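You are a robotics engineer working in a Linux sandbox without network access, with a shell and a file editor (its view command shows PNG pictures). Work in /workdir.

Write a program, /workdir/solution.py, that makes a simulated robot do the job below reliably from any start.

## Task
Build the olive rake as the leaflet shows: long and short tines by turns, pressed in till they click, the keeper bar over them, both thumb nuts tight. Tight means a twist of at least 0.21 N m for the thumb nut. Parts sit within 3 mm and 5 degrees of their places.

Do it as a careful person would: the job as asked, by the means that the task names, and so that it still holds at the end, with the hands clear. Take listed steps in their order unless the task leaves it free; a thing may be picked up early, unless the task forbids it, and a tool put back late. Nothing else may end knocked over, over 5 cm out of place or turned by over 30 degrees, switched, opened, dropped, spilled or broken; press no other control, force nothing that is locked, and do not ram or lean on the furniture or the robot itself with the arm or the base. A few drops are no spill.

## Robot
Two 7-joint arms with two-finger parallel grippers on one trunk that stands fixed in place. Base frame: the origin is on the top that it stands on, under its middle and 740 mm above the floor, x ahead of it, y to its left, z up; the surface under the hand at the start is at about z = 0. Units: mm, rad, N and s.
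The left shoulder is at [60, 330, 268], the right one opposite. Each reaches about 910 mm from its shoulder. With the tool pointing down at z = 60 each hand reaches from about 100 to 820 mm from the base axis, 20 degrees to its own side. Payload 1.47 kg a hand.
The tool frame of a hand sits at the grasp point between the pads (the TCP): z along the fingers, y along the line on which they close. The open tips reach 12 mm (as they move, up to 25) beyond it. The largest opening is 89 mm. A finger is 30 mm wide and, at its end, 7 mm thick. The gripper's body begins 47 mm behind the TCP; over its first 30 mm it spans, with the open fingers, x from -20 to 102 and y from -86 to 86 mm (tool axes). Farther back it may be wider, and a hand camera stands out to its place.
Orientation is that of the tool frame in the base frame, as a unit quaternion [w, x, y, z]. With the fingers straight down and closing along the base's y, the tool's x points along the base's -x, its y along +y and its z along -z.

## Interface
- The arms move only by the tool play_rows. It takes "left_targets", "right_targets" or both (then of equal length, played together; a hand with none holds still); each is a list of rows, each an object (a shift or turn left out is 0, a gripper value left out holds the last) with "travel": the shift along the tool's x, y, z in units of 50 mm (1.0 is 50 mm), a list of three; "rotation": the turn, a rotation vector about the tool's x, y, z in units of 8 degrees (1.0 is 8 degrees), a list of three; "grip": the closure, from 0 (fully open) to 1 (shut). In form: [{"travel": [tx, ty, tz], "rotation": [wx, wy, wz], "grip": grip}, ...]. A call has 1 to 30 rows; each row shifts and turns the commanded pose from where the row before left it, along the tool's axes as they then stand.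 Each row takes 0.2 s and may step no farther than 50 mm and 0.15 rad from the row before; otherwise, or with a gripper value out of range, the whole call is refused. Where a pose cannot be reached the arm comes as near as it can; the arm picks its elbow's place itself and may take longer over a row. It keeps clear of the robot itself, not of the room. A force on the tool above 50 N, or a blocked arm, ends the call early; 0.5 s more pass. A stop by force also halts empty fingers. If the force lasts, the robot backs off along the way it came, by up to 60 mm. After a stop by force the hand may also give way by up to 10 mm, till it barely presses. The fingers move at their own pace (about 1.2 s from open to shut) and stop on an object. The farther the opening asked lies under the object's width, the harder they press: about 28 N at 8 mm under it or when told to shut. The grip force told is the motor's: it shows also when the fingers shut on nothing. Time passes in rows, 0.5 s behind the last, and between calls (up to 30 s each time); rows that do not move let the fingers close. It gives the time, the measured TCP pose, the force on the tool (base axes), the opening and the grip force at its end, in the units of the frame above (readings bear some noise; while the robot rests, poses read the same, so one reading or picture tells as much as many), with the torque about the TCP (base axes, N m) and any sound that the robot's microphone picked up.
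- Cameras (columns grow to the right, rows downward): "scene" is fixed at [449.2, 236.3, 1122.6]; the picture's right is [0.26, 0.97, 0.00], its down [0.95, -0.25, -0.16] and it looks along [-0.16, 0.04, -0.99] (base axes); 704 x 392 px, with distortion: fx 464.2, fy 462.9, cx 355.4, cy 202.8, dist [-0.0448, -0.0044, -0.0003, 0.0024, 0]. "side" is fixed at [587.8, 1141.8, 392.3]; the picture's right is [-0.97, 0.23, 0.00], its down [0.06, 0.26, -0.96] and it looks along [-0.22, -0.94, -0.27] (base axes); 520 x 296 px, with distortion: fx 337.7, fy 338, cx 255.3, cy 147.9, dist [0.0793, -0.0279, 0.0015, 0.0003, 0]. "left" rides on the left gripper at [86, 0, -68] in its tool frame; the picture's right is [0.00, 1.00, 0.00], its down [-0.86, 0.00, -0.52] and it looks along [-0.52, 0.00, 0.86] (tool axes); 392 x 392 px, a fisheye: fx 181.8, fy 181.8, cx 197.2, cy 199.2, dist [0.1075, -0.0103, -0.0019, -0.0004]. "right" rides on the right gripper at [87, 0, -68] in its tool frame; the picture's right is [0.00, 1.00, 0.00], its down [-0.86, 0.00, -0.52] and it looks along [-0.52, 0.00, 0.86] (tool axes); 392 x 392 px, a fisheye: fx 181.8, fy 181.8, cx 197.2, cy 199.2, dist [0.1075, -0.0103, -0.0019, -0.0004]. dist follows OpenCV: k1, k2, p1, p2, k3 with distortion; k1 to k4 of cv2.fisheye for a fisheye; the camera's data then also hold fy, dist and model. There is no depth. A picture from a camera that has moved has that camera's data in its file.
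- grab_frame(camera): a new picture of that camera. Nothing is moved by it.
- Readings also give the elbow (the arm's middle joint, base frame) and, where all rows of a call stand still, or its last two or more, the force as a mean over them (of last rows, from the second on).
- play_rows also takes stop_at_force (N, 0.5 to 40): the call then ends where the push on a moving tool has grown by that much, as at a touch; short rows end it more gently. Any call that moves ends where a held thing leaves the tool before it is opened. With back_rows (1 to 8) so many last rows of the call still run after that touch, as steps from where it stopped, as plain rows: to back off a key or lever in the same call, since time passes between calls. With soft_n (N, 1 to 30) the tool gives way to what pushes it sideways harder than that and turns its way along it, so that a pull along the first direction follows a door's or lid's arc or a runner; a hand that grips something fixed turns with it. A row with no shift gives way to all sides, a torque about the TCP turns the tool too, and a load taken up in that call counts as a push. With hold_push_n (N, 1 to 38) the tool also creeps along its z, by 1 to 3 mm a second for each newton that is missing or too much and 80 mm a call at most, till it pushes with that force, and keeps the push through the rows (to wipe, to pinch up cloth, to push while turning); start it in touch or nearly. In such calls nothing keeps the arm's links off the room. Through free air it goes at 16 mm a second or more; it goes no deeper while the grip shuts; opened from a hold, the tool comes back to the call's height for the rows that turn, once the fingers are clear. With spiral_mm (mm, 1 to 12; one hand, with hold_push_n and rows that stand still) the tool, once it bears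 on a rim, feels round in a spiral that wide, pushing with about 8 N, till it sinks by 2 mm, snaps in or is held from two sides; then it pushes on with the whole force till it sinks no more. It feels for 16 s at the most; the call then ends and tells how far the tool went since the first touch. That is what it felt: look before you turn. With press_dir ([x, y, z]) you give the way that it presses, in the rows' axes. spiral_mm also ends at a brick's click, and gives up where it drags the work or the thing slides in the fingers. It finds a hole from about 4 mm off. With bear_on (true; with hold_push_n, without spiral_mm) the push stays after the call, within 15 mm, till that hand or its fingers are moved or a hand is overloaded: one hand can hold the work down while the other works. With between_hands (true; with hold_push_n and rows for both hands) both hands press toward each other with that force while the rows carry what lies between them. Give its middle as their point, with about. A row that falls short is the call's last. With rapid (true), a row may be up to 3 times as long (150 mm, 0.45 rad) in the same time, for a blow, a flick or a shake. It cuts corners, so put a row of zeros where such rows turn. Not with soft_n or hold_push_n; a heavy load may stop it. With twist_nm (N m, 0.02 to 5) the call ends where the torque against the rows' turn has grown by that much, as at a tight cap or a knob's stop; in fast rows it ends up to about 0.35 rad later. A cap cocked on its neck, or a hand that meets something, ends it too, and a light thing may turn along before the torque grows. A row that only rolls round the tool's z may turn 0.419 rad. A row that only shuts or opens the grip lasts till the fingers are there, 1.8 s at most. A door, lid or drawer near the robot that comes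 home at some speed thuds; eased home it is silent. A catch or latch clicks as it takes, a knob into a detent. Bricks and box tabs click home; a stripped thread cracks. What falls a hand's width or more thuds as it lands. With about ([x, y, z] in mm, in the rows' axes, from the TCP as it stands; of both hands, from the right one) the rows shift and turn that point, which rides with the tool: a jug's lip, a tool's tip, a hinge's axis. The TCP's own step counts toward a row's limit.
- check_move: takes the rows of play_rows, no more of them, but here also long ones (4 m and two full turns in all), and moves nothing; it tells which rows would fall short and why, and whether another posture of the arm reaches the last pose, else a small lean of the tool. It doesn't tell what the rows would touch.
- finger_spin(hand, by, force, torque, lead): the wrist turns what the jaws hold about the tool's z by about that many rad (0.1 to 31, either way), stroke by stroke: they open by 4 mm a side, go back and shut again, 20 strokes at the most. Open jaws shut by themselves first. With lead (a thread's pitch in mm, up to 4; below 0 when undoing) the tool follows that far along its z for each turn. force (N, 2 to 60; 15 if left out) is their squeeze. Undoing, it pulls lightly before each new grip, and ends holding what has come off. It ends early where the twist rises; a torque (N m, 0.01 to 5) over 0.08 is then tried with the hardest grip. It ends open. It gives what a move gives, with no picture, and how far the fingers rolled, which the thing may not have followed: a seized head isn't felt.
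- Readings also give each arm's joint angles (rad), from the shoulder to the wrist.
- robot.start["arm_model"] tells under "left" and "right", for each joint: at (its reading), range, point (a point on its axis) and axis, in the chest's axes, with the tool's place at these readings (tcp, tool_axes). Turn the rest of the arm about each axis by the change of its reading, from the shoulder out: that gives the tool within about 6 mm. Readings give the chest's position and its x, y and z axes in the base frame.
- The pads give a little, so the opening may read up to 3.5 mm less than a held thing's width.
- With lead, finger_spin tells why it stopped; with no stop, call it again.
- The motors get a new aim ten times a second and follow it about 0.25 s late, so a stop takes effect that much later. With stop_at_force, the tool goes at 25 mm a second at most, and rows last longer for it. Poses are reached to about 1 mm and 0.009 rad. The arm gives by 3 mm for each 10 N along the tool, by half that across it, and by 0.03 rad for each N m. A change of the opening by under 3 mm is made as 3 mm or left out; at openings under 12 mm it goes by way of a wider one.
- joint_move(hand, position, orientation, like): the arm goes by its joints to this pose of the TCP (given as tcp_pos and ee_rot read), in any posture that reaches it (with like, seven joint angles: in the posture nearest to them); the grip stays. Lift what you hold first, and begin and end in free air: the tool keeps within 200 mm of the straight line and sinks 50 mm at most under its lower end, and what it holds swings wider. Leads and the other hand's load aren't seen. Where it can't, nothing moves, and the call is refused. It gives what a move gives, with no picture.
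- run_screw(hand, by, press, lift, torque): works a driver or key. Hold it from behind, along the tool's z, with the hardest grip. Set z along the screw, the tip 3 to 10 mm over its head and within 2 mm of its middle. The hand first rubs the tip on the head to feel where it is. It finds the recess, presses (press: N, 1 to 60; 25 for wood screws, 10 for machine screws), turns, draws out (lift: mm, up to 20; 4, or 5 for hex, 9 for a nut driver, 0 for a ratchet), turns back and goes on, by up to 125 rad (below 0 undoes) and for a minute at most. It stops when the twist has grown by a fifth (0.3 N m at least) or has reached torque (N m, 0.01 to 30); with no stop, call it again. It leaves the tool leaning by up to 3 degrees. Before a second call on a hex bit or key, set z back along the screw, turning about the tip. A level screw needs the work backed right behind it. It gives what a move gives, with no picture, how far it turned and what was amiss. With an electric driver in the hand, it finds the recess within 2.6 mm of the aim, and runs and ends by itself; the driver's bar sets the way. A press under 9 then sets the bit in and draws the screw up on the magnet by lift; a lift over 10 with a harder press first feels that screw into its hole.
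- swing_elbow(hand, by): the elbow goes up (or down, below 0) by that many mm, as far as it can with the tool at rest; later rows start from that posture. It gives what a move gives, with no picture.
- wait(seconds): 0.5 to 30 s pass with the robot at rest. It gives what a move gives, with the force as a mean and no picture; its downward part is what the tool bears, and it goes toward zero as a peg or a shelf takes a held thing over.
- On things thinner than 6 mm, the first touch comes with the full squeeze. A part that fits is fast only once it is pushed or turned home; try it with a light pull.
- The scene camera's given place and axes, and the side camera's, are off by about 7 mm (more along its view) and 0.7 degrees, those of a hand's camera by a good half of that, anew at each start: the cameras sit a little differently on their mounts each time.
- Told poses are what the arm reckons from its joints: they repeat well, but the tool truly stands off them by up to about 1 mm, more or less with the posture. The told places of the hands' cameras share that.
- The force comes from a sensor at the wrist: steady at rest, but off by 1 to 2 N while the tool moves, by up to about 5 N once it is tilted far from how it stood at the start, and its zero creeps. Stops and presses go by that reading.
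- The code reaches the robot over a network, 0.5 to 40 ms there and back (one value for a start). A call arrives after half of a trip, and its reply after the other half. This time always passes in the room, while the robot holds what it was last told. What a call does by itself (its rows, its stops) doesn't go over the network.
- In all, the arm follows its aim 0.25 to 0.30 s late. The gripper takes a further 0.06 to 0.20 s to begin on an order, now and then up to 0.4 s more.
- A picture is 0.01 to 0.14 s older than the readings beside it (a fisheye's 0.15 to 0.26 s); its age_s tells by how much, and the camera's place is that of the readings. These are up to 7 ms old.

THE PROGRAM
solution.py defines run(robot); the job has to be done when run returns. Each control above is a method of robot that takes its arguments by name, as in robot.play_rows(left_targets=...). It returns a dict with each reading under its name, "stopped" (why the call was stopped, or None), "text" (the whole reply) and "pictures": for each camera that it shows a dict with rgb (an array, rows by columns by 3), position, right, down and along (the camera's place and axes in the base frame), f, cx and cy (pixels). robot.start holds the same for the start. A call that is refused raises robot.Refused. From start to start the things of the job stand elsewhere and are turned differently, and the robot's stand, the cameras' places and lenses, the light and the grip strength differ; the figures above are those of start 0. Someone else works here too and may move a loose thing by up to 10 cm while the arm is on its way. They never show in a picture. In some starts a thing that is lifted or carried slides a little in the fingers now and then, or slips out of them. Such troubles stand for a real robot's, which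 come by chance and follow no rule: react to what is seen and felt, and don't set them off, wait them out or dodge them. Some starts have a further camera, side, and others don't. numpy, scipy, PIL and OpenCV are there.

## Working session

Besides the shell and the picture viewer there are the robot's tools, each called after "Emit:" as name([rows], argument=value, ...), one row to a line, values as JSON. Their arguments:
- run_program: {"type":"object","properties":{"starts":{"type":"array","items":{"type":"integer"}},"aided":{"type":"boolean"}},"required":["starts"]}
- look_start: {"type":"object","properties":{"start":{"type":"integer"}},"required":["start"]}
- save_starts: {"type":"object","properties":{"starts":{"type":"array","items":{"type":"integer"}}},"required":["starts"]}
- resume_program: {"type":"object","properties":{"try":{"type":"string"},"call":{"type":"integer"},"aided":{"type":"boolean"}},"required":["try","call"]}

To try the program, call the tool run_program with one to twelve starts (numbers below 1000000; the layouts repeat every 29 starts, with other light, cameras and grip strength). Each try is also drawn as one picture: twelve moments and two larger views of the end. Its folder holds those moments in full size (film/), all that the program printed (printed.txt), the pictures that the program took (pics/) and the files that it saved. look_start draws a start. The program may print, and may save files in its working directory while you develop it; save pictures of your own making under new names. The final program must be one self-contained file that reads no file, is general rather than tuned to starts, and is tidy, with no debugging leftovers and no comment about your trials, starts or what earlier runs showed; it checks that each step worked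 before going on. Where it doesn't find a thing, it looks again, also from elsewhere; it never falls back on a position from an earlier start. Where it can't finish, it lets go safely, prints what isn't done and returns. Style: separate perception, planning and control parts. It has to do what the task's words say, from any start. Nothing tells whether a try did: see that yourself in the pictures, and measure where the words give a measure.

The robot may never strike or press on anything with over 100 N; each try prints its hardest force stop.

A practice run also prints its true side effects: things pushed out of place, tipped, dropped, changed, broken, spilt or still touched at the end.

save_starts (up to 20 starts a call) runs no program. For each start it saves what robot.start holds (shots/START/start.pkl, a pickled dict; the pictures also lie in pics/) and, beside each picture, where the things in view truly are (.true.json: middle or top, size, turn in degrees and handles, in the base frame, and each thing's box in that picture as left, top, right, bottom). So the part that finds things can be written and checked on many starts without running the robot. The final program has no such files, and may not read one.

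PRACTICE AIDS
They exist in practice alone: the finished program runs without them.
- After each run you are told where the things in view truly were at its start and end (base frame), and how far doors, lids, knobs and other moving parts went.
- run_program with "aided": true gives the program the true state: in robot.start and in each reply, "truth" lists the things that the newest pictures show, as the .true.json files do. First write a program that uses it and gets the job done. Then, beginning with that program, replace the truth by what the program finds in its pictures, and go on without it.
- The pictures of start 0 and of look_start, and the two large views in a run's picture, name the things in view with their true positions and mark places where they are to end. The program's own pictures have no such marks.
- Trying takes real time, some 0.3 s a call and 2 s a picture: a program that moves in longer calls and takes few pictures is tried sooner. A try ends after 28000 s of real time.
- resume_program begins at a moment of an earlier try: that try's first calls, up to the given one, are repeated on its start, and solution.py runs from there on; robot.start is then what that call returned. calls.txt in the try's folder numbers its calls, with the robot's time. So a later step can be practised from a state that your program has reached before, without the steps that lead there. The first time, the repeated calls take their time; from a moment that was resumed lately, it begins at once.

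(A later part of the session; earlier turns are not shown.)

```bash
cd /workdir && ls && wc -l src/*.py && cat build.sh && cat src/a_base.py src/b_view.py
```

```text
__pycache__
build.sh
core.py
dev.py
keep
lg.py
lv.py
m1.py
m2.py
m3.py
m4.py
mont.py
pics
pv.py
runs
shots
show.py
solution.py
src
start0
t1.py
t10.py
t11.py
t12.py
t13.py
t14.py
t2.py
t3.py
t4.py
t5.py
t6.py
t7.py
t8.py
t9.py
v
x_drop.py
  143 src/a_base.py
  196 src/b_view.py
  160 src/c_find.py
   95 src/d_tine.py
  379 src/e_plan.py
  181 src/h_arm.py
  268 src/j_bench.py
   98 src/k_survey.py
  167 src/l_tines.py
   96 src/m_bar.py
  123 src/n_nuts.py
   18 src/r_run.py
   46 src/z_dev.py
 1970 total
#!/bin/bash
cd /workdir; cat src/[a-y]_*.py > core.py
if [ "$1" = final ]; then cp core.py solution.py; else cat core.py src/z_dev.py > solution.py; fi
python -c "import core"
"""Builds the olive rake: long tines, short tines, keeper bar, two thumb nuts.

The file has four parts: geometry, perception (pictures to places), planning (places to
poses and paths) and control (the robot's moves and the steps of the job).
Lengths are in mm, angles in rad, forces in N, twists in N m.
"""
import contextlib
import itertools
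from dataclasses import dataclass

import cv2
import numpy as np
from scipy.optimize import least_squares
from scipy.spatial.transform import Rotation

# The kit. Places along the head are counted from its middle, heights from the table.
HEAD_LENGTH, HEAD_WIDTH = 340.0, 32.0
SOCKET_Z, SOCKET_RADIUS = 118.0, 6.2
SOCKETS = 22.0 * np.arange(-5, 6)
STUDS, STUD_TOP = (-152.0, 152.0), 160.0
RACK_Z, RACK_PITCH = 30.0, 34.0
SHANK, COLLAR, COLLAR_RADIUS = 18.0, 10.0, 7.0
BAR_LENGTH, BAR_WIDTH, BAR_HEIGHT, BAR_SEAT = 340.0, 32.0, 12.0, 130.0
BAR_EXTENT = (-BAR_LENGTH / 2, BAR_LENGTH / 2), (-BAR_WIDTH / 2, BAR_WIDTH / 2), (0.0, BAR_HEIGHT)
NUT_RADIUS, NUT_HEIGHT, NUT_LEAD = 15.0, 16.0, 1.25
NUT_BORE, NUT_LEAD_IN, NUT_TIGHT = 4.0, 10.0, 0.21


@dataclass(frozen=True)
class TineKind:
    name: str
    length: float
    grip: float        # where the TCP holds it, from its foot
    sockets: tuple

    def radius(self, along):
        body = np.interp(along, [SHANK + COLLAR, self.length], [4.5, 3.0])
        return np.where((along > SHANK) & (along < SHANK + COLLAR), COLLAR_RADIUS, body)

    @property
    def outline(self):
        return np.outer(np.linspace(0.0, self.length, 12), UP)


LONG = TineKind("long", 153.0, 148.0, tuple(SOCKETS[0::2]))
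SHORT = TineKind("short", 113.0, 118.0, tuple(SOCKETS[1::2]))
TINE_TOP = SOCKET_Z - SHANK + LONG.length
LEAFLET_STRIPS = np.arange(-405, 406, 90)

UP = np.array([0.0, 0.0, 1.0])
HANDS = ("left", "right")


# ======================================================================================
# Geometry
# ======================================================================================

def vec(*values):
    return np.array(values, float)


def norm(v):
    return np.linalg.norm(v, axis=-1)


def wrap(angle):
    return (angle + np.pi) % (2 * np.pi) - np.pi


def heading(angle):
    return vec(np.cos(angle), np.sin(angle), 0.0)


def bearing(v):
    return np.arctan2(v[..., 1], v[..., 0])


def at_height(point, z):
    return vec(point[0], point[1], z)


def turn(rotation_vector):
    return Rotation.from_rotvec(rotation_vector).as_matrix()


def turn_vector(matrix):
    return Rotation.from_matrix(matrix).as_rotvec()


def pointing_down(yaw, tilt=0.0):
    """Tool axes with the camera's side toward yaw; a tilt above 0 raises the camera."""
    side = heading(yaw)
    return np.column_stack([side, np.cross(-UP, side), -UP]) @ turn([0.0, tilt, 0.0])


@dataclass
class Pose:
    """A frame: its origin and its axes (columns) in the base frame."""
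    p: np.ndarray
    R: np.ndarray

    @staticmethod
    def level(point, yaw):
        return Pose(np.array(point, float), turn(UP * yaw))

    @staticmethod
    def placing(local, point, R):
        """The frame with axes R that has its own point `local` at `point`."""
        return Pose(point - R @ local, R)

    @property
    def yaw(self):
        return bearing(self.R[:, 0])

    def to_base(self, local):
        return self.p + np.asarray(local, float) @ self.R.T

    def to_local(self, point):
        return (np.asarray(point, float) - self.p) @ self.R

    def within(self, frame):
        """This frame in another frame's axes."""
        return Pose(frame.to_local(self.p), frame.R.T @ self.R)

    def carrying(self, part):
        """Where a part is, whose frame is given in this frame's axes."""
        return Pose(self.to_base(part.p), self.R @ part.R)

    def carrier(self, part):
        """Where the carrier of a part stands, when the part is at this frame."""
        return Pose.placing(part.p, self.p, self.R @ part.R.T)

    def shifted(self, shift):
        return Pose(self.p + shift, self.R)

    def raised(self, by):
        return self.shifted(UP * by)

    def gap(self, other):
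        """Distance and angle to another frame."""
        return norm(other.p - self.p), norm(turn_vector(self.R.T @ other.R))


# ======================================================================================
# Perception
# ======================================================================================

class View:
    """A picture with its camera's model. `mount` corrects the camera's told place and axes."""

    def __init__(self, picture, mount=np.zeros(6)):
        self.picture = picture
        self.rgb = picture["rgb"]
        told = np.array([picture["right"], picture["down"], picture["along"]], float)
        self.position = np.array(picture["position"]) + mount[:3] @ told
        self.axes = turn(mount[3:]) @ told
        self.focal = vec(picture["f"], picture.get("fy", picture["f"]))
        self.centre = vec(picture["cx"], picture["cy"])
        self.dist = list(picture.get("dist", [])) + [0.0] * 5
        self.fisheye = picture.get("model") == "fisheye"
        self.usable = np.full(self.rgb.shape[:2], 0 if self.fisheye else 255, np.uint8)
        if self.fisheye:
            middle = tuple(int(c) for c in self.centre)
            cv2.circle(self.usable, middle, int(1.17 * self.focal[0]), 255, -1)

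    def project(self, points):
        x, y, z = np.moveaxis((points - self.position) @ self.axes.T, -1, 0)
        k = self.dist
        if self.fisheye:
            radius = np.hypot(x, y) + 1e-9
            angle = np.minimum(np.arctan2(radius, z), 1.6)
            scale = angle * np.polyval([k[3], k[2], k[1], k[0], 1.0], angle ** 2) / radius
            flat = x * scale, y * scale
        else:
            depth = np.maximum(z, 0.6 * np.hypot(x, y) + 1e-9)
            a, b = x / depth, y / depth
            r2 = a * a + b * b
            scale = np.polyval([k[4], k[1], k[0], 1.0], r2)
            flat = (a * scale + 2 * k[2] * a * b + k[3] * (r2 + 2 * a * a),
                    b * scale + 2 * k[3] * a * b + k[2] * (r2 + 2 * b * b))
        return np.stack(flat, -1) * self.focal + self.centre

    def shows(self, point):
        col, row = np.round(self.project(point)).astype(int)
        rows, cols = self.usable.shape
        return 0 <= row < rows and 0 <= col < cols and self.usable[row, col] > 0

    def hide(self, points):
        """Leaves out the part of the picture that the hull of these points covers."""
        pixels = np.clip(self.project(points), -2000, 3000).astype(np.int32)
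        cv2.fillConvexPoly(self.usable, cv2.convexHull(pixels), 0)


class Patch:
    """A view laid out on the x-y plane of a frame: columns run along x, rows along y."""

    def __init__(self, view, frame, half_x, half_y, step):
        self.frame, self.step = frame, step
        self.xs = step * np.arange(-int(half_x / step), int(half_x / step) + 1)
        self.ys = step * np.arange(-int(half_y / step), int(half_y / step) + 1)
        x, y = np.meshgrid(self.xs, self.ys)
        self.pixels = view.project(frame.to_base(np.stack([x, y, 0 * x], -1))).astype(np.float32)
        self.rgb = np.maximum(cv2.remap(view.rgb.astype(np.float32), self.pixels, None,
                                        cv2.INTER_CUBIC), 0.0)
        self.seen = cv2.remap(view.usable, self.pixels, None, cv2.INTER_NEAREST) > 0

    def smooth(self, image, sigma):
        return cv2.GaussianBlur(image.astype(np.float32), (0, 0), sigma / self.step)

    def sample(self, image, x, y):
        """The image's values at places in the frame, for arrays of one shape."""
        x, y = np.broadcast_arrays(x, y)
        cols = ((x - self.xs[0]) / self.step).astype(np.float32).reshape(-1, x.shape[-1])
        rows = ((y - self.ys[0]) / self.step).astype(np.float32).reshape(-1, x.shape[-1])
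        image = image.astype(np.float32)
        parts = [cv2.remap(image, cols[i:i + 30000], rows[i:i + 30000], cv2.INTER_LINEAR)
                 for i in range(0, len(cols), 30000)]
        return np.concatenate(parts).reshape(x.shape)

    def kernel(self, reach, shape):
        """An averaging kernel over the places (x, y) for which shape(x, y) holds."""
        count = int(reach / self.step) + 1
        span = self.step * np.arange(-count, count + 1)
        weights = shape(*np.meshgrid(span, span)).astype(np.float32)
        return weights / weights.sum()

    def mean(self, image, kernel):
        return cv2.filter2D(image.astype(np.float32), -1, kernel, borderType=cv2.BORDER_CONSTANT)

    def ring_mean(self, image, inner, outer):
        return self.mean(image, self.kernel(
            outer, lambda x, y: (np.hypot(x, y) >= inner) & (np.hypot(x, y) <= outer)))

    def point(self, row, col):
        return self.frame.to_base([self.xs[col], self.ys[row], 0.0])


def ramp(value, low, high):
    return np.clip((value - low) / (high - low), 0.0, 1.0)


def greenness(rgb):
    red, green, blue = np.moveaxis(rgb, -1, 0)
    return ramp((green - np.maximum(red, blue)) / (green + 15.0), 0.04, 0.16)


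def best_strip(patch, evidence, length, width, rim, yaws):
    """The strip with most evidence on it and least around it: its frame and that lead."""
    best = (None, -np.inf)
    for yaw in yaws:
        def inside(x, y, margin=0.0):
            along = x * np.cos(yaw) + y * np.sin(yaw)
            across = y * np.cos(yaw) - x * np.sin(yaw)
            return (abs(along) <= length / 2 + margin) & (abs(across) <= width / 2 + margin)
        reach = length / 2 + width + rim
        kernel = (patch.kernel(reach, inside)
                  - patch.kernel(reach, lambda x, y: inside(x, y, rim) & ~inside(x, y, rim / 3)))
        score = patch.mean(evidence, kernel)
        row, col = np.unravel_index(np.argmax(score), score.shape)
        if score[row, col] > best[1]:
            best = (Pose.level(patch.point(row, col), patch.frame.yaw + yaw), score[row, col])
    return best


def find_head(views):
    """The head's rough frame (x along it, y away from the robot), or None."""
    found = []
    for view in views:
        patch = Patch(view, Pose.level([350.0, 0.0, SOCKET_Z], 0.0), 500, 700, 5.0)
        green = greenness(patch.smooth(patch.rgb, 3.0)) * patch.seen
        found.append(best_strip(patch, green, HEAD_LENGTH, HEAD_WIDTH, 45.0,
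                                np.radians(np.arange(0, 180, 2.5))))
    frame, score = max(found, key=lambda item: item[1])
    if score < 0.4:
        return None
    facing_away = frame.R[:, 1] @ frame.p > 0
    return Pose.level(at_height(frame.p, 0.0), frame.yaw + (0.0 if facing_away else np.pi))


def fit_circle(patch, image, x, y, radius, reach):
    """The middle of the circle near (x, y) across which the image rises most evenly."""
    angles = np.linspace(0, 2 * np.pi, 36, endpoint=False)
    span = np.linspace(-reach, reach, 25)
    xs, ys = np.meshgrid(x + span, y + span)

    def ring(r):
        return patch.sample(image, xs[..., None] + r * np.cos(angles),
                            ys[..., None] + r * np.sin(angles))
    rise = ring(radius + 0.7) - ring(radius - 0.7)
    score = np.tanh(rise / (np.percentile(abs(rise), 75) + 1e-6)).mean(-1)
    weights = np.maximum(score - 0.93 * score.max(), 0.0) + 1e-12
    return np.average(xs, weights=weights), np.average(ys, weights=weights), score.max()


def find_sockets(view, head, slack):
    """The pixels of the head's sockets by their numbers. The frame may be off by `slack`."""
    patch = Patch(view, head.raised(SOCKET_Z), 135 + slack, 25 + 1.5 * slack, 0.5)
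    rgb = patch.smooth(patch.rgb, 0.5)
    level = np.log(rgb[..., 1] + 8.0)
    around = patch.ring_mean(greenness(rgb) * patch.seen, 8.0, 10.5)
    dip = patch.ring_mean(level, 8.0, 10.5) - patch.ring_mean(level, 0.0, 5.5)
    hole = ramp(dip, 0.0, 0.8) * ramp(around, 0.6, 0.9)
    shifts = np.arange(-slack, slack + 0.1, 1.0)
    dx, dy, slope, scale = (grid.ravel() for grid in np.meshgrid(
        shifts, shifts, np.linspace(-1, 1, 15) * slack / 300, np.linspace(0.94, 1.06, 9)))
    xs = dx[:, None] + scale[:, None] * SOCKETS
    ys = dy[:, None] + slope[:, None] * SOCKETS
    scores = patch.sample(hole, xs, ys)
    best = np.argmax(scores.sum(1))
    found = {}
    for number in np.flatnonzero(scores[best] > 0.25):
        x, y, fit = fit_circle(patch, level, xs[best, number], ys[best, number],
                               SOCKET_RADIUS * scale[best], 2.5)
        if fit > 0.55:
            found[number] = view.project(patch.frame.to_base([x, y, 0.0]))
    return found


def fit_head_and_mount(sightings, head):
    """The head's frame and the camera's mount error that explain the sockets seen.

    Each sighting is a picture with its find_sockets result. Also gives the misfit in pixels.
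    """
    spread = vec(4.0, 4.0, 6.0, 0.008, 0.008, 0.008)

    def unpack(values):
        return Pose.level(head.p + vec(*values[:2], 0.0), head.yaw + values[2] / 200), values[3:] * spread

    def misfits(values):
        frame, mount = unpack(values)
        return np.concatenate([
            (View(picture, mount).project(frame.to_base([[SOCKETS[n], 0.0, SOCKET_Z] for n in found]))
             - np.array(list(found.values()))).ravel() for picture, found in sightings])

    fit = least_squares(lambda values: np.r_[misfits(values), 0.6 * values[3:]], np.zeros(9),
                        loss="soft_l1", f_scale=0.7)
    return *unpack(fit.x), float(np.sqrt(np.mean(misfits(fit.x) ** 2)))
```

```bash
cd /workdir && cat src/c_find.py src/d_tine.py
```

```text
def climb(score, spread, rounds=5, count=400):
    """The offsets, searched within about `spread`, at which score(offsets) peaks, and that peak."""
    random = np.random.default_rng(0)
    middle, spread = np.zeros(len(spread)), np.array(spread, float)
    for _ in range(rounds):
        trials = middle + spread * random.uniform(-1, 1, (count, len(spread)))
        best = trials[np.argsort(score(trials))[-count // 25:]]
        middle, spread = best.mean(0), np.maximum(2.5 * best.std(0), 0.25 * spread)
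    return middle, float(score(middle[None])[0])


def edge_score(view, image, inner, outer, scale):
    """How plainly the image stands higher at the inner points than at their outer partners."""
    def sample(points):
        pixels = view.project(points).astype(np.float32)
        return (cv2.remap(image, pixels, None, cv2.INTER_LINEAR),
                cv2.remap(view.usable, pixels, None, cv2.INTER_NEAREST) > 0)
    (high, seen_in), (low, seen_out) = sample(inner), sample(outer)
    seen = seen_in & seen_out
    return (np.tanh((high - low) / scale) * seen).sum(-1) / np.maximum(seen.sum(-1), seen.shape[-1] / 3)


def vividness(rgb):
    """High on orange, yellow and brass, lower on wood, about 0 on grey and green."""
    rgb = cv2.GaussianBlur(rgb.astype(np.float32), (0, 0), 0.6)
    return (rgb[..., 0] - rgb[..., 2]) / (rgb[..., 0] + rgb[..., 2] + 25.0)


def darkness(rgb):
    return -np.log(cv2.GaussianBlur(rgb[..., 0].astype(np.float32), (0, 0), 0.6) + 20.0)


def tine_score(view, image, feet, axes, kind, span=(0.0, 1.0), band=1.3):
    """How well the sides of tines with these feet and axes (N x 3) show in a vividness image."""
    start = SHANK + COLLAR + 10.0
    along = start + (kind.length - 4.0 - start) * np.linspace(*span, 12)
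    middles = feet[:, None] + along[:, None] * axes[:, None]
    side = np.cross(axes[:, None], middles - view.position)
    side /= norm(side)[..., None]
    radius = kind.radius(along)[:, None]
    return np.minimum(*(edge_score(view, image, middles + sign * (radius - band) * side,
                                   middles + sign * (radius + band) * side, 0.12) for sign in (-1, 1)))


def find_rack(view, head, side):
    """The kind and the feet of the tines that stand in line beyond this end of the head."""
    image, best = vividness(view.rgb), (0.0, None, None)
    for kind in (LONG, SHORT):
        row = side * RACK_PITCH * np.arange(len(kind.sockets))

        def feet(places):
            u, n = places[:, :1] + row, places[:, 1:] + 0 * row
            return head.to_base(np.stack([u, n, 0 * u + RACK_Z - SHANK], -1))

        def score(places, band=1.3):
            points = feet(places).reshape(-1, 3)
            scores = tine_score(view, image, points, np.tile(UP, (len(points), 1)), kind, band=band)
            return scores.reshape(len(places), -1).mean(1)

        grid = np.array(list(itertools.product(side * np.arange(200, 300, 2.0), np.arange(-40, 31, 2.0))))
        rough = grid[np.argmax(score(grid, 2.5))]
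        offsets, fit = climb(lambda trials: score(rough + trials), [2.5, 2.5])
        # Five short tines would also fit in a row of six long ones.
        if fit > 0.4 and fit * len(row) * kind.length > best[0]:
            best = (fit * len(row) * kind.length, kind, list(feet((rough + offsets)[None])[0]))
    return best[1:] if best[0] else None


def find_leaflet_front(view, head):
    """Along the head, how far behind it the bare table ends."""
    patch = Patch(view, Pose(head.to_base([0, 250, 0]), head.R), 450, 195, 5.0)
    vivid = vividness(patch.rgb)
    wood = np.percentile(vivid[patch.seen], 85)
    taken = patch.ring_mean((vivid < 0.6 * wood) | ~patch.seen, 0.0, 12.0) > 0.4
    taken[-4:] = True
    return [(u, 250 + patch.ys[np.argmax(taken[:, abs(patch.xs - u) <= 45].any(1))])
            for u in LEAFLET_STRIPS]


def find_bar(view, around, half_x, half_y):
    """The rough frame of a dark bar that lies on the table, and a score from 0 to 1."""
    patch = Patch(view, around.raised(BAR_HEIGHT), half_x + 200, half_y + 200, 5.0)
    rgb = patch.smooth(patch.rgb, 3.0)
    wood = np.percentile(rgb[..., 0][patch.seen], 60) if patch.seen.any() else 255.0
    grey = 1 - ramp(np.ptp(rgb, axis=-1) / (rgb.max(-1) + 20.0), 0.18, 0.32)
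    dark = grey * (1 - ramp(rgb[..., 0] / wood, 0.55, 0.75)) * patch.seen
    frame, score = best_strip(patch, dark, BAR_LENGTH, BAR_WIDTH, 30.0, np.radians(np.arange(0, 180, 2.0)))
    return Pose(at_height(frame.p, 0.0), frame.R), score


def bar_edges(eye, band):
    """Pairs of points inside and outside the bar's outline and holes, in its own frame."""
    def level(outside):
        return 0.0 if outside else BAR_HEIGHT
    pairs = []
    for sign in (-1, 1):
        y, x = sign * BAR_WIDTH / 2, sign * BAR_LENGTH / 2
        z = level(sign * eye[1] > BAR_WIDTH / 2)
        pairs += [((u, y - sign * band, z), (u, y + sign * band, z)) for u in np.linspace(-162, 162, 19)]
        z = level(sign * eye[0] > BAR_LENGTH / 2)
        pairs += [((x - sign * band, n, z), (x + sign * band, n, z)) for n in np.linspace(-12, 12, 9)]
    return np.array(pairs).transpose(1, 0, 2)


def fit_bar(view, frame, spread):
    """The bar's frame near the given one (spread: three shifts, three turns), and the fit."""
    image = darkness(view.rgb)
    for band, share in ((4.0, 1.0), (1.5, 0.3)):
        inner, outer = bar_edges(frame.to_local(view.position), band)

        def score(trials):
            R = frame.R @ turn(trials[:, 3:])
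            origin = frame.to_base(trials[:, :3])[:, None]
            return edge_score(view, image, origin + inner @ R.transpose(0, 2, 1),
                              origin + outer @ R.transpose(0, 2, 1), 0.5)
        offsets, fit = climb(score, share * np.array(spread))
        frame = Pose(frame.to_base(offsets[:3]), frame.R @ turn(offsets[3:]))
    return frame, fit


def find_nuts(view, around, half_x, half_y):
    """Brass discs on the table as (score, place), the likeliest first."""
    patch = Patch(view, around.raised(0.7 * NUT_HEIGHT), half_x, half_y, 2.0)
    colour = np.log(patch.smooth(patch.rgb, 2.0) + 15.0)
    features = np.stack([0.6 * colour[..., 1], 1.5 * (colour[..., 1] - colour[..., 2])], -1)
    body = patch.ring_mean(features, 5.0, 11.0)

    def around_each(image, radius):
        steps = np.round(radius / patch.step * np.array([heading(a)[:2] for a in np.arange(12) * np.pi / 6]))
        return np.array([np.roll(image, step.astype(int), (0, 1)) for step in steps])
    apart = np.sort(norm(around_each(features, 22.0) - body), axis=0)[2]
    uneven = norm(around_each(features, 9.0) - body).mean(0)
    red, green, blue = np.moveaxis(patch.ring_mean(colour, 5.0, 11.0), -1, 0)
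    brass = (green - blue > 0.2) & (red - green > -0.08) & (red - green < 0.75 * (green - blue) + 0.05)
    score = (apart - 0.8 * uneven) * brass * (patch.ring_mean(patch.seen, 0.0, 16.0) > 0.9)
    peaks = np.argwhere((score > 0.1) & (score >= cv2.dilate(score, np.ones((15, 15), np.uint8))))
    return sorted(((float(score[row, col]), at_height(patch.point(row, col), 0.0)) for row, col in peaks),
                  key=lambda item: -item[0])


def fit_nut(view, face, reach):
    """The middle of the nut's top face near the origin of the frame `face`, or None."""
    patch = Patch(view, face, reach + 25, reach + 25, 0.5)
    rgb = patch.smooth(patch.rgb, 0.5)
    level = np.log(rgb[..., 1] + 15.0)
    yellow = level - np.log(rgb[..., 2] + 15.0)
    mean = patch.ring_mean(level, 6.5, 12.5)
    spread = np.sqrt(np.maximum(patch.ring_mean(level ** 2, 6.5, 12.5) - mean ** 2, 0.0))
    beyond = [patch.ring_mean(image, 6.5, 12.5) - patch.ring_mean(image, 17.0, 22.0) for image in (level, yellow)]
    score = (ramp(mean - patch.ring_mean(level, 0.0, 3.0) - 1.5 * spread, 0.0, 1.5)
             * ramp(np.hypot(beyond[0], 1.5 * beyond[1]), 0.08, 0.3)
             * (patch.ring_mean(yellow, 6.5, 12.5) > 0.2))
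    score *= np.hypot(*np.meshgrid(patch.xs, patch.ys)) <= reach
    row, col = np.unravel_index(np.argmax(score), score.shape)
    if score[row, col] < 0.1:
        return None
    x, y, _ = fit_circle(patch, level, patch.xs[col], patch.ys[row], NUT_BORE, 2.0)
    return face.to_base([x, y, 0.0])


def tine_likeness(view):
    """From 0 on wood and on all that is duller, to 1 on a tine's colour."""
    vivid = vividness(view.rgb)
    wood = np.percentile(vivid[view.usable > 0], 75)
    return ramp(vivid, wood, wood + 0.45 * (1 - wood))


class TineTemplate:
    """A tine's silhouette in one view, to be tried at places near a given one."""

    def __init__(self, view, image, kind, tine, upto=None):
        self.view, self.image = view, image
        sight = (tine.p - view.position) / norm(tine.p - view.position)
        slope = min(np.tan(np.arccos(abs(sight @ tine.R[:, 2]))), 5.0)
        self.along = np.arange(-6.0 - 10.0 / slope, upto or kind.length + 10.0, 2.5)
        self.across = np.arange(-12.0, 12.1, 1.5)
        sections = np.arange(0.5, kind.length, 1.0)
        ahead = np.maximum(abs(self.along[:, None, None] - sections) - 0.5, 0.0) * slope
        inside = (kind.radius(sections) - np.hypot(ahead, self.across[:, None])).max(-1)
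        self.shape = cv2.GaussianBlur(ramp(inside, -1.0, 1.0), (0, 0), 0.7).ravel()

    def match(self, feet, axes):
        """The correlation, from -1 to 1, for tines with these feet and axes (N x 3 each)."""
        middles = feet[:, None] + self.along[:, None] * axes[:, None]
        side = np.cross(axes[:, None], middles - self.view.position)
        points = middles[:, :, None] + self.across[:, None] * (side / norm(side)[..., None])[:, :, None]
        pixels = self.view.project(points.reshape(len(feet), -1, 3)).astype(np.float32)
        values = cv2.remap(self.image, pixels, None, cv2.INTER_LINEAR)
        seen = cv2.remap(self.view.usable, pixels, None, cv2.INTER_NEAREST) > 0
        share = seen.mean(1)
        a, b = ((x - (x * seen).mean(1, keepdims=True) / (share[:, None] + 1e-6)) * seen
                for x in (values, self.shape))
        return (a * b).mean(1) / (np.sqrt((a * a).mean(1) * (b * b).mean(1)) + 2e-3) * ramp(share, 0.2, 0.6)


def lying(middle, yaw, slope, kind):
    """The frame of a tine (z from its foot to its tip, y level) that lies about its middle."""
    R = turn(UP * yaw) @ turn([0.0, np.pi / 2 - slope, 0.0])
    return Pose.placing(UP * kind.length / 2, middle, R)


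def find_fallen_tine(view, around, half_x, half_y, kind):
    """The rough frame of a tine that lies about, whichever way round, and a score from 0 to 1."""
    patch = Patch(view, around.raised(8.0), half_x, half_y, 2.5)
    evidence = cv2.remap(tine_likeness(view), patch.pixels, None, cv2.INTER_LINEAR) * patch.seen
    frame, score = best_strip(patch, evidence, 0.9 * kind.length, 7.0, 15.0, np.radians(np.arange(0, 180, 3.0)))
    return lying(frame.p, frame.yaw, 0.0, kind), score


def fit_fallen_tine(views, rough, kind):
    """The frame of a tine near the rough one from views taken apart, and the fit."""
    middle, yaw = rough.to_base(UP * kind.length / 2), bearing(rough.R[:, 2])
    sight = (views[0].position - middle) / (views[0].position - middle)[2]
    results = []
    for end in (0.0, np.pi):
        templates = [TineTemplate(view, tine_likeness(view), kind, lying(middle, yaw + end, 0.0, kind)) for view in views]

        def unpack(trials):
            along, across, rise, swing, slope = trials.T[..., None]
            axes = np.cos(swing + end) * heading(yaw) + np.sin(swing + end) * heading(yaw + np.pi / 2)
            axes = np.cos(slope) * axes + np.sin(slope) * UP
            middles = middle + along * heading(yaw) + across * heading(yaw + np.pi / 2) + (rise + 14.0) * sight
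            return middles - axes * kind.length / 2, axes

        best, fit = climb(lambda trials: np.mean([t.match(*unpack(trials)) for t in templates], 0),
                          [16.0, 5.0, 20.0, 0.08, 0.35], rounds=9)
        foot, axis = (values[0] for values in unpack(best[None]))
        results.append((lying(foot + axis * kind.length / 2, bearing(axis), best[4], kind), fit))
    tine, fit = max(results, key=lambda result: result[1])
    return settled(tine, kind), fit


def settled(tine, kind):
    """The frame of a tine that lies flat on its collar and tip, if this one nearly does."""
    collar = SHANK + COLLAR / 2
    slope = (3.0 - COLLAR_RADIUS) / (kind.length - 3.0 - collar)
    height = COLLAR_RADIUS + slope * (kind.length / 2 - collar)
    middle = at_height(tine.to_base(UP * kind.length / 2), height)
    flat = lying(middle, bearing(tine.R[:, 2]), slope, kind)
    ends = np.outer([0.0, kind.length], UP)
    above = (tine.to_base(ends) - flat.to_base(ends))[:, 2]
    return flat if above.max() < 6.0 else tine.raised(max(0.0, -above.min()))


def fit_held_tine(view, pose, held, kind):
    """The frame, in tool axes, of a hanging tine that may have swung about the pads; and the fit."""
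    pads = vec(held.p[0], 0.0, 12.0)
    swings = turn(np.outer(np.radians(np.arange(-25.0, 25.0, 0.1)), [0, 1, 0]))
    feet, axes = pads + swings @ (held.p - pads), swings @ held.R
    template = TineTemplate(view, vividness(view.rgb), kind, pose.carrying(held), 60.0)
    fits = template.match(pose.to_base(feet), axes[:, :, 2] @ pose.R.T)
    best = np.argmax(fits)
    return Pose(feet[best], axes[best]), fits[best]
```

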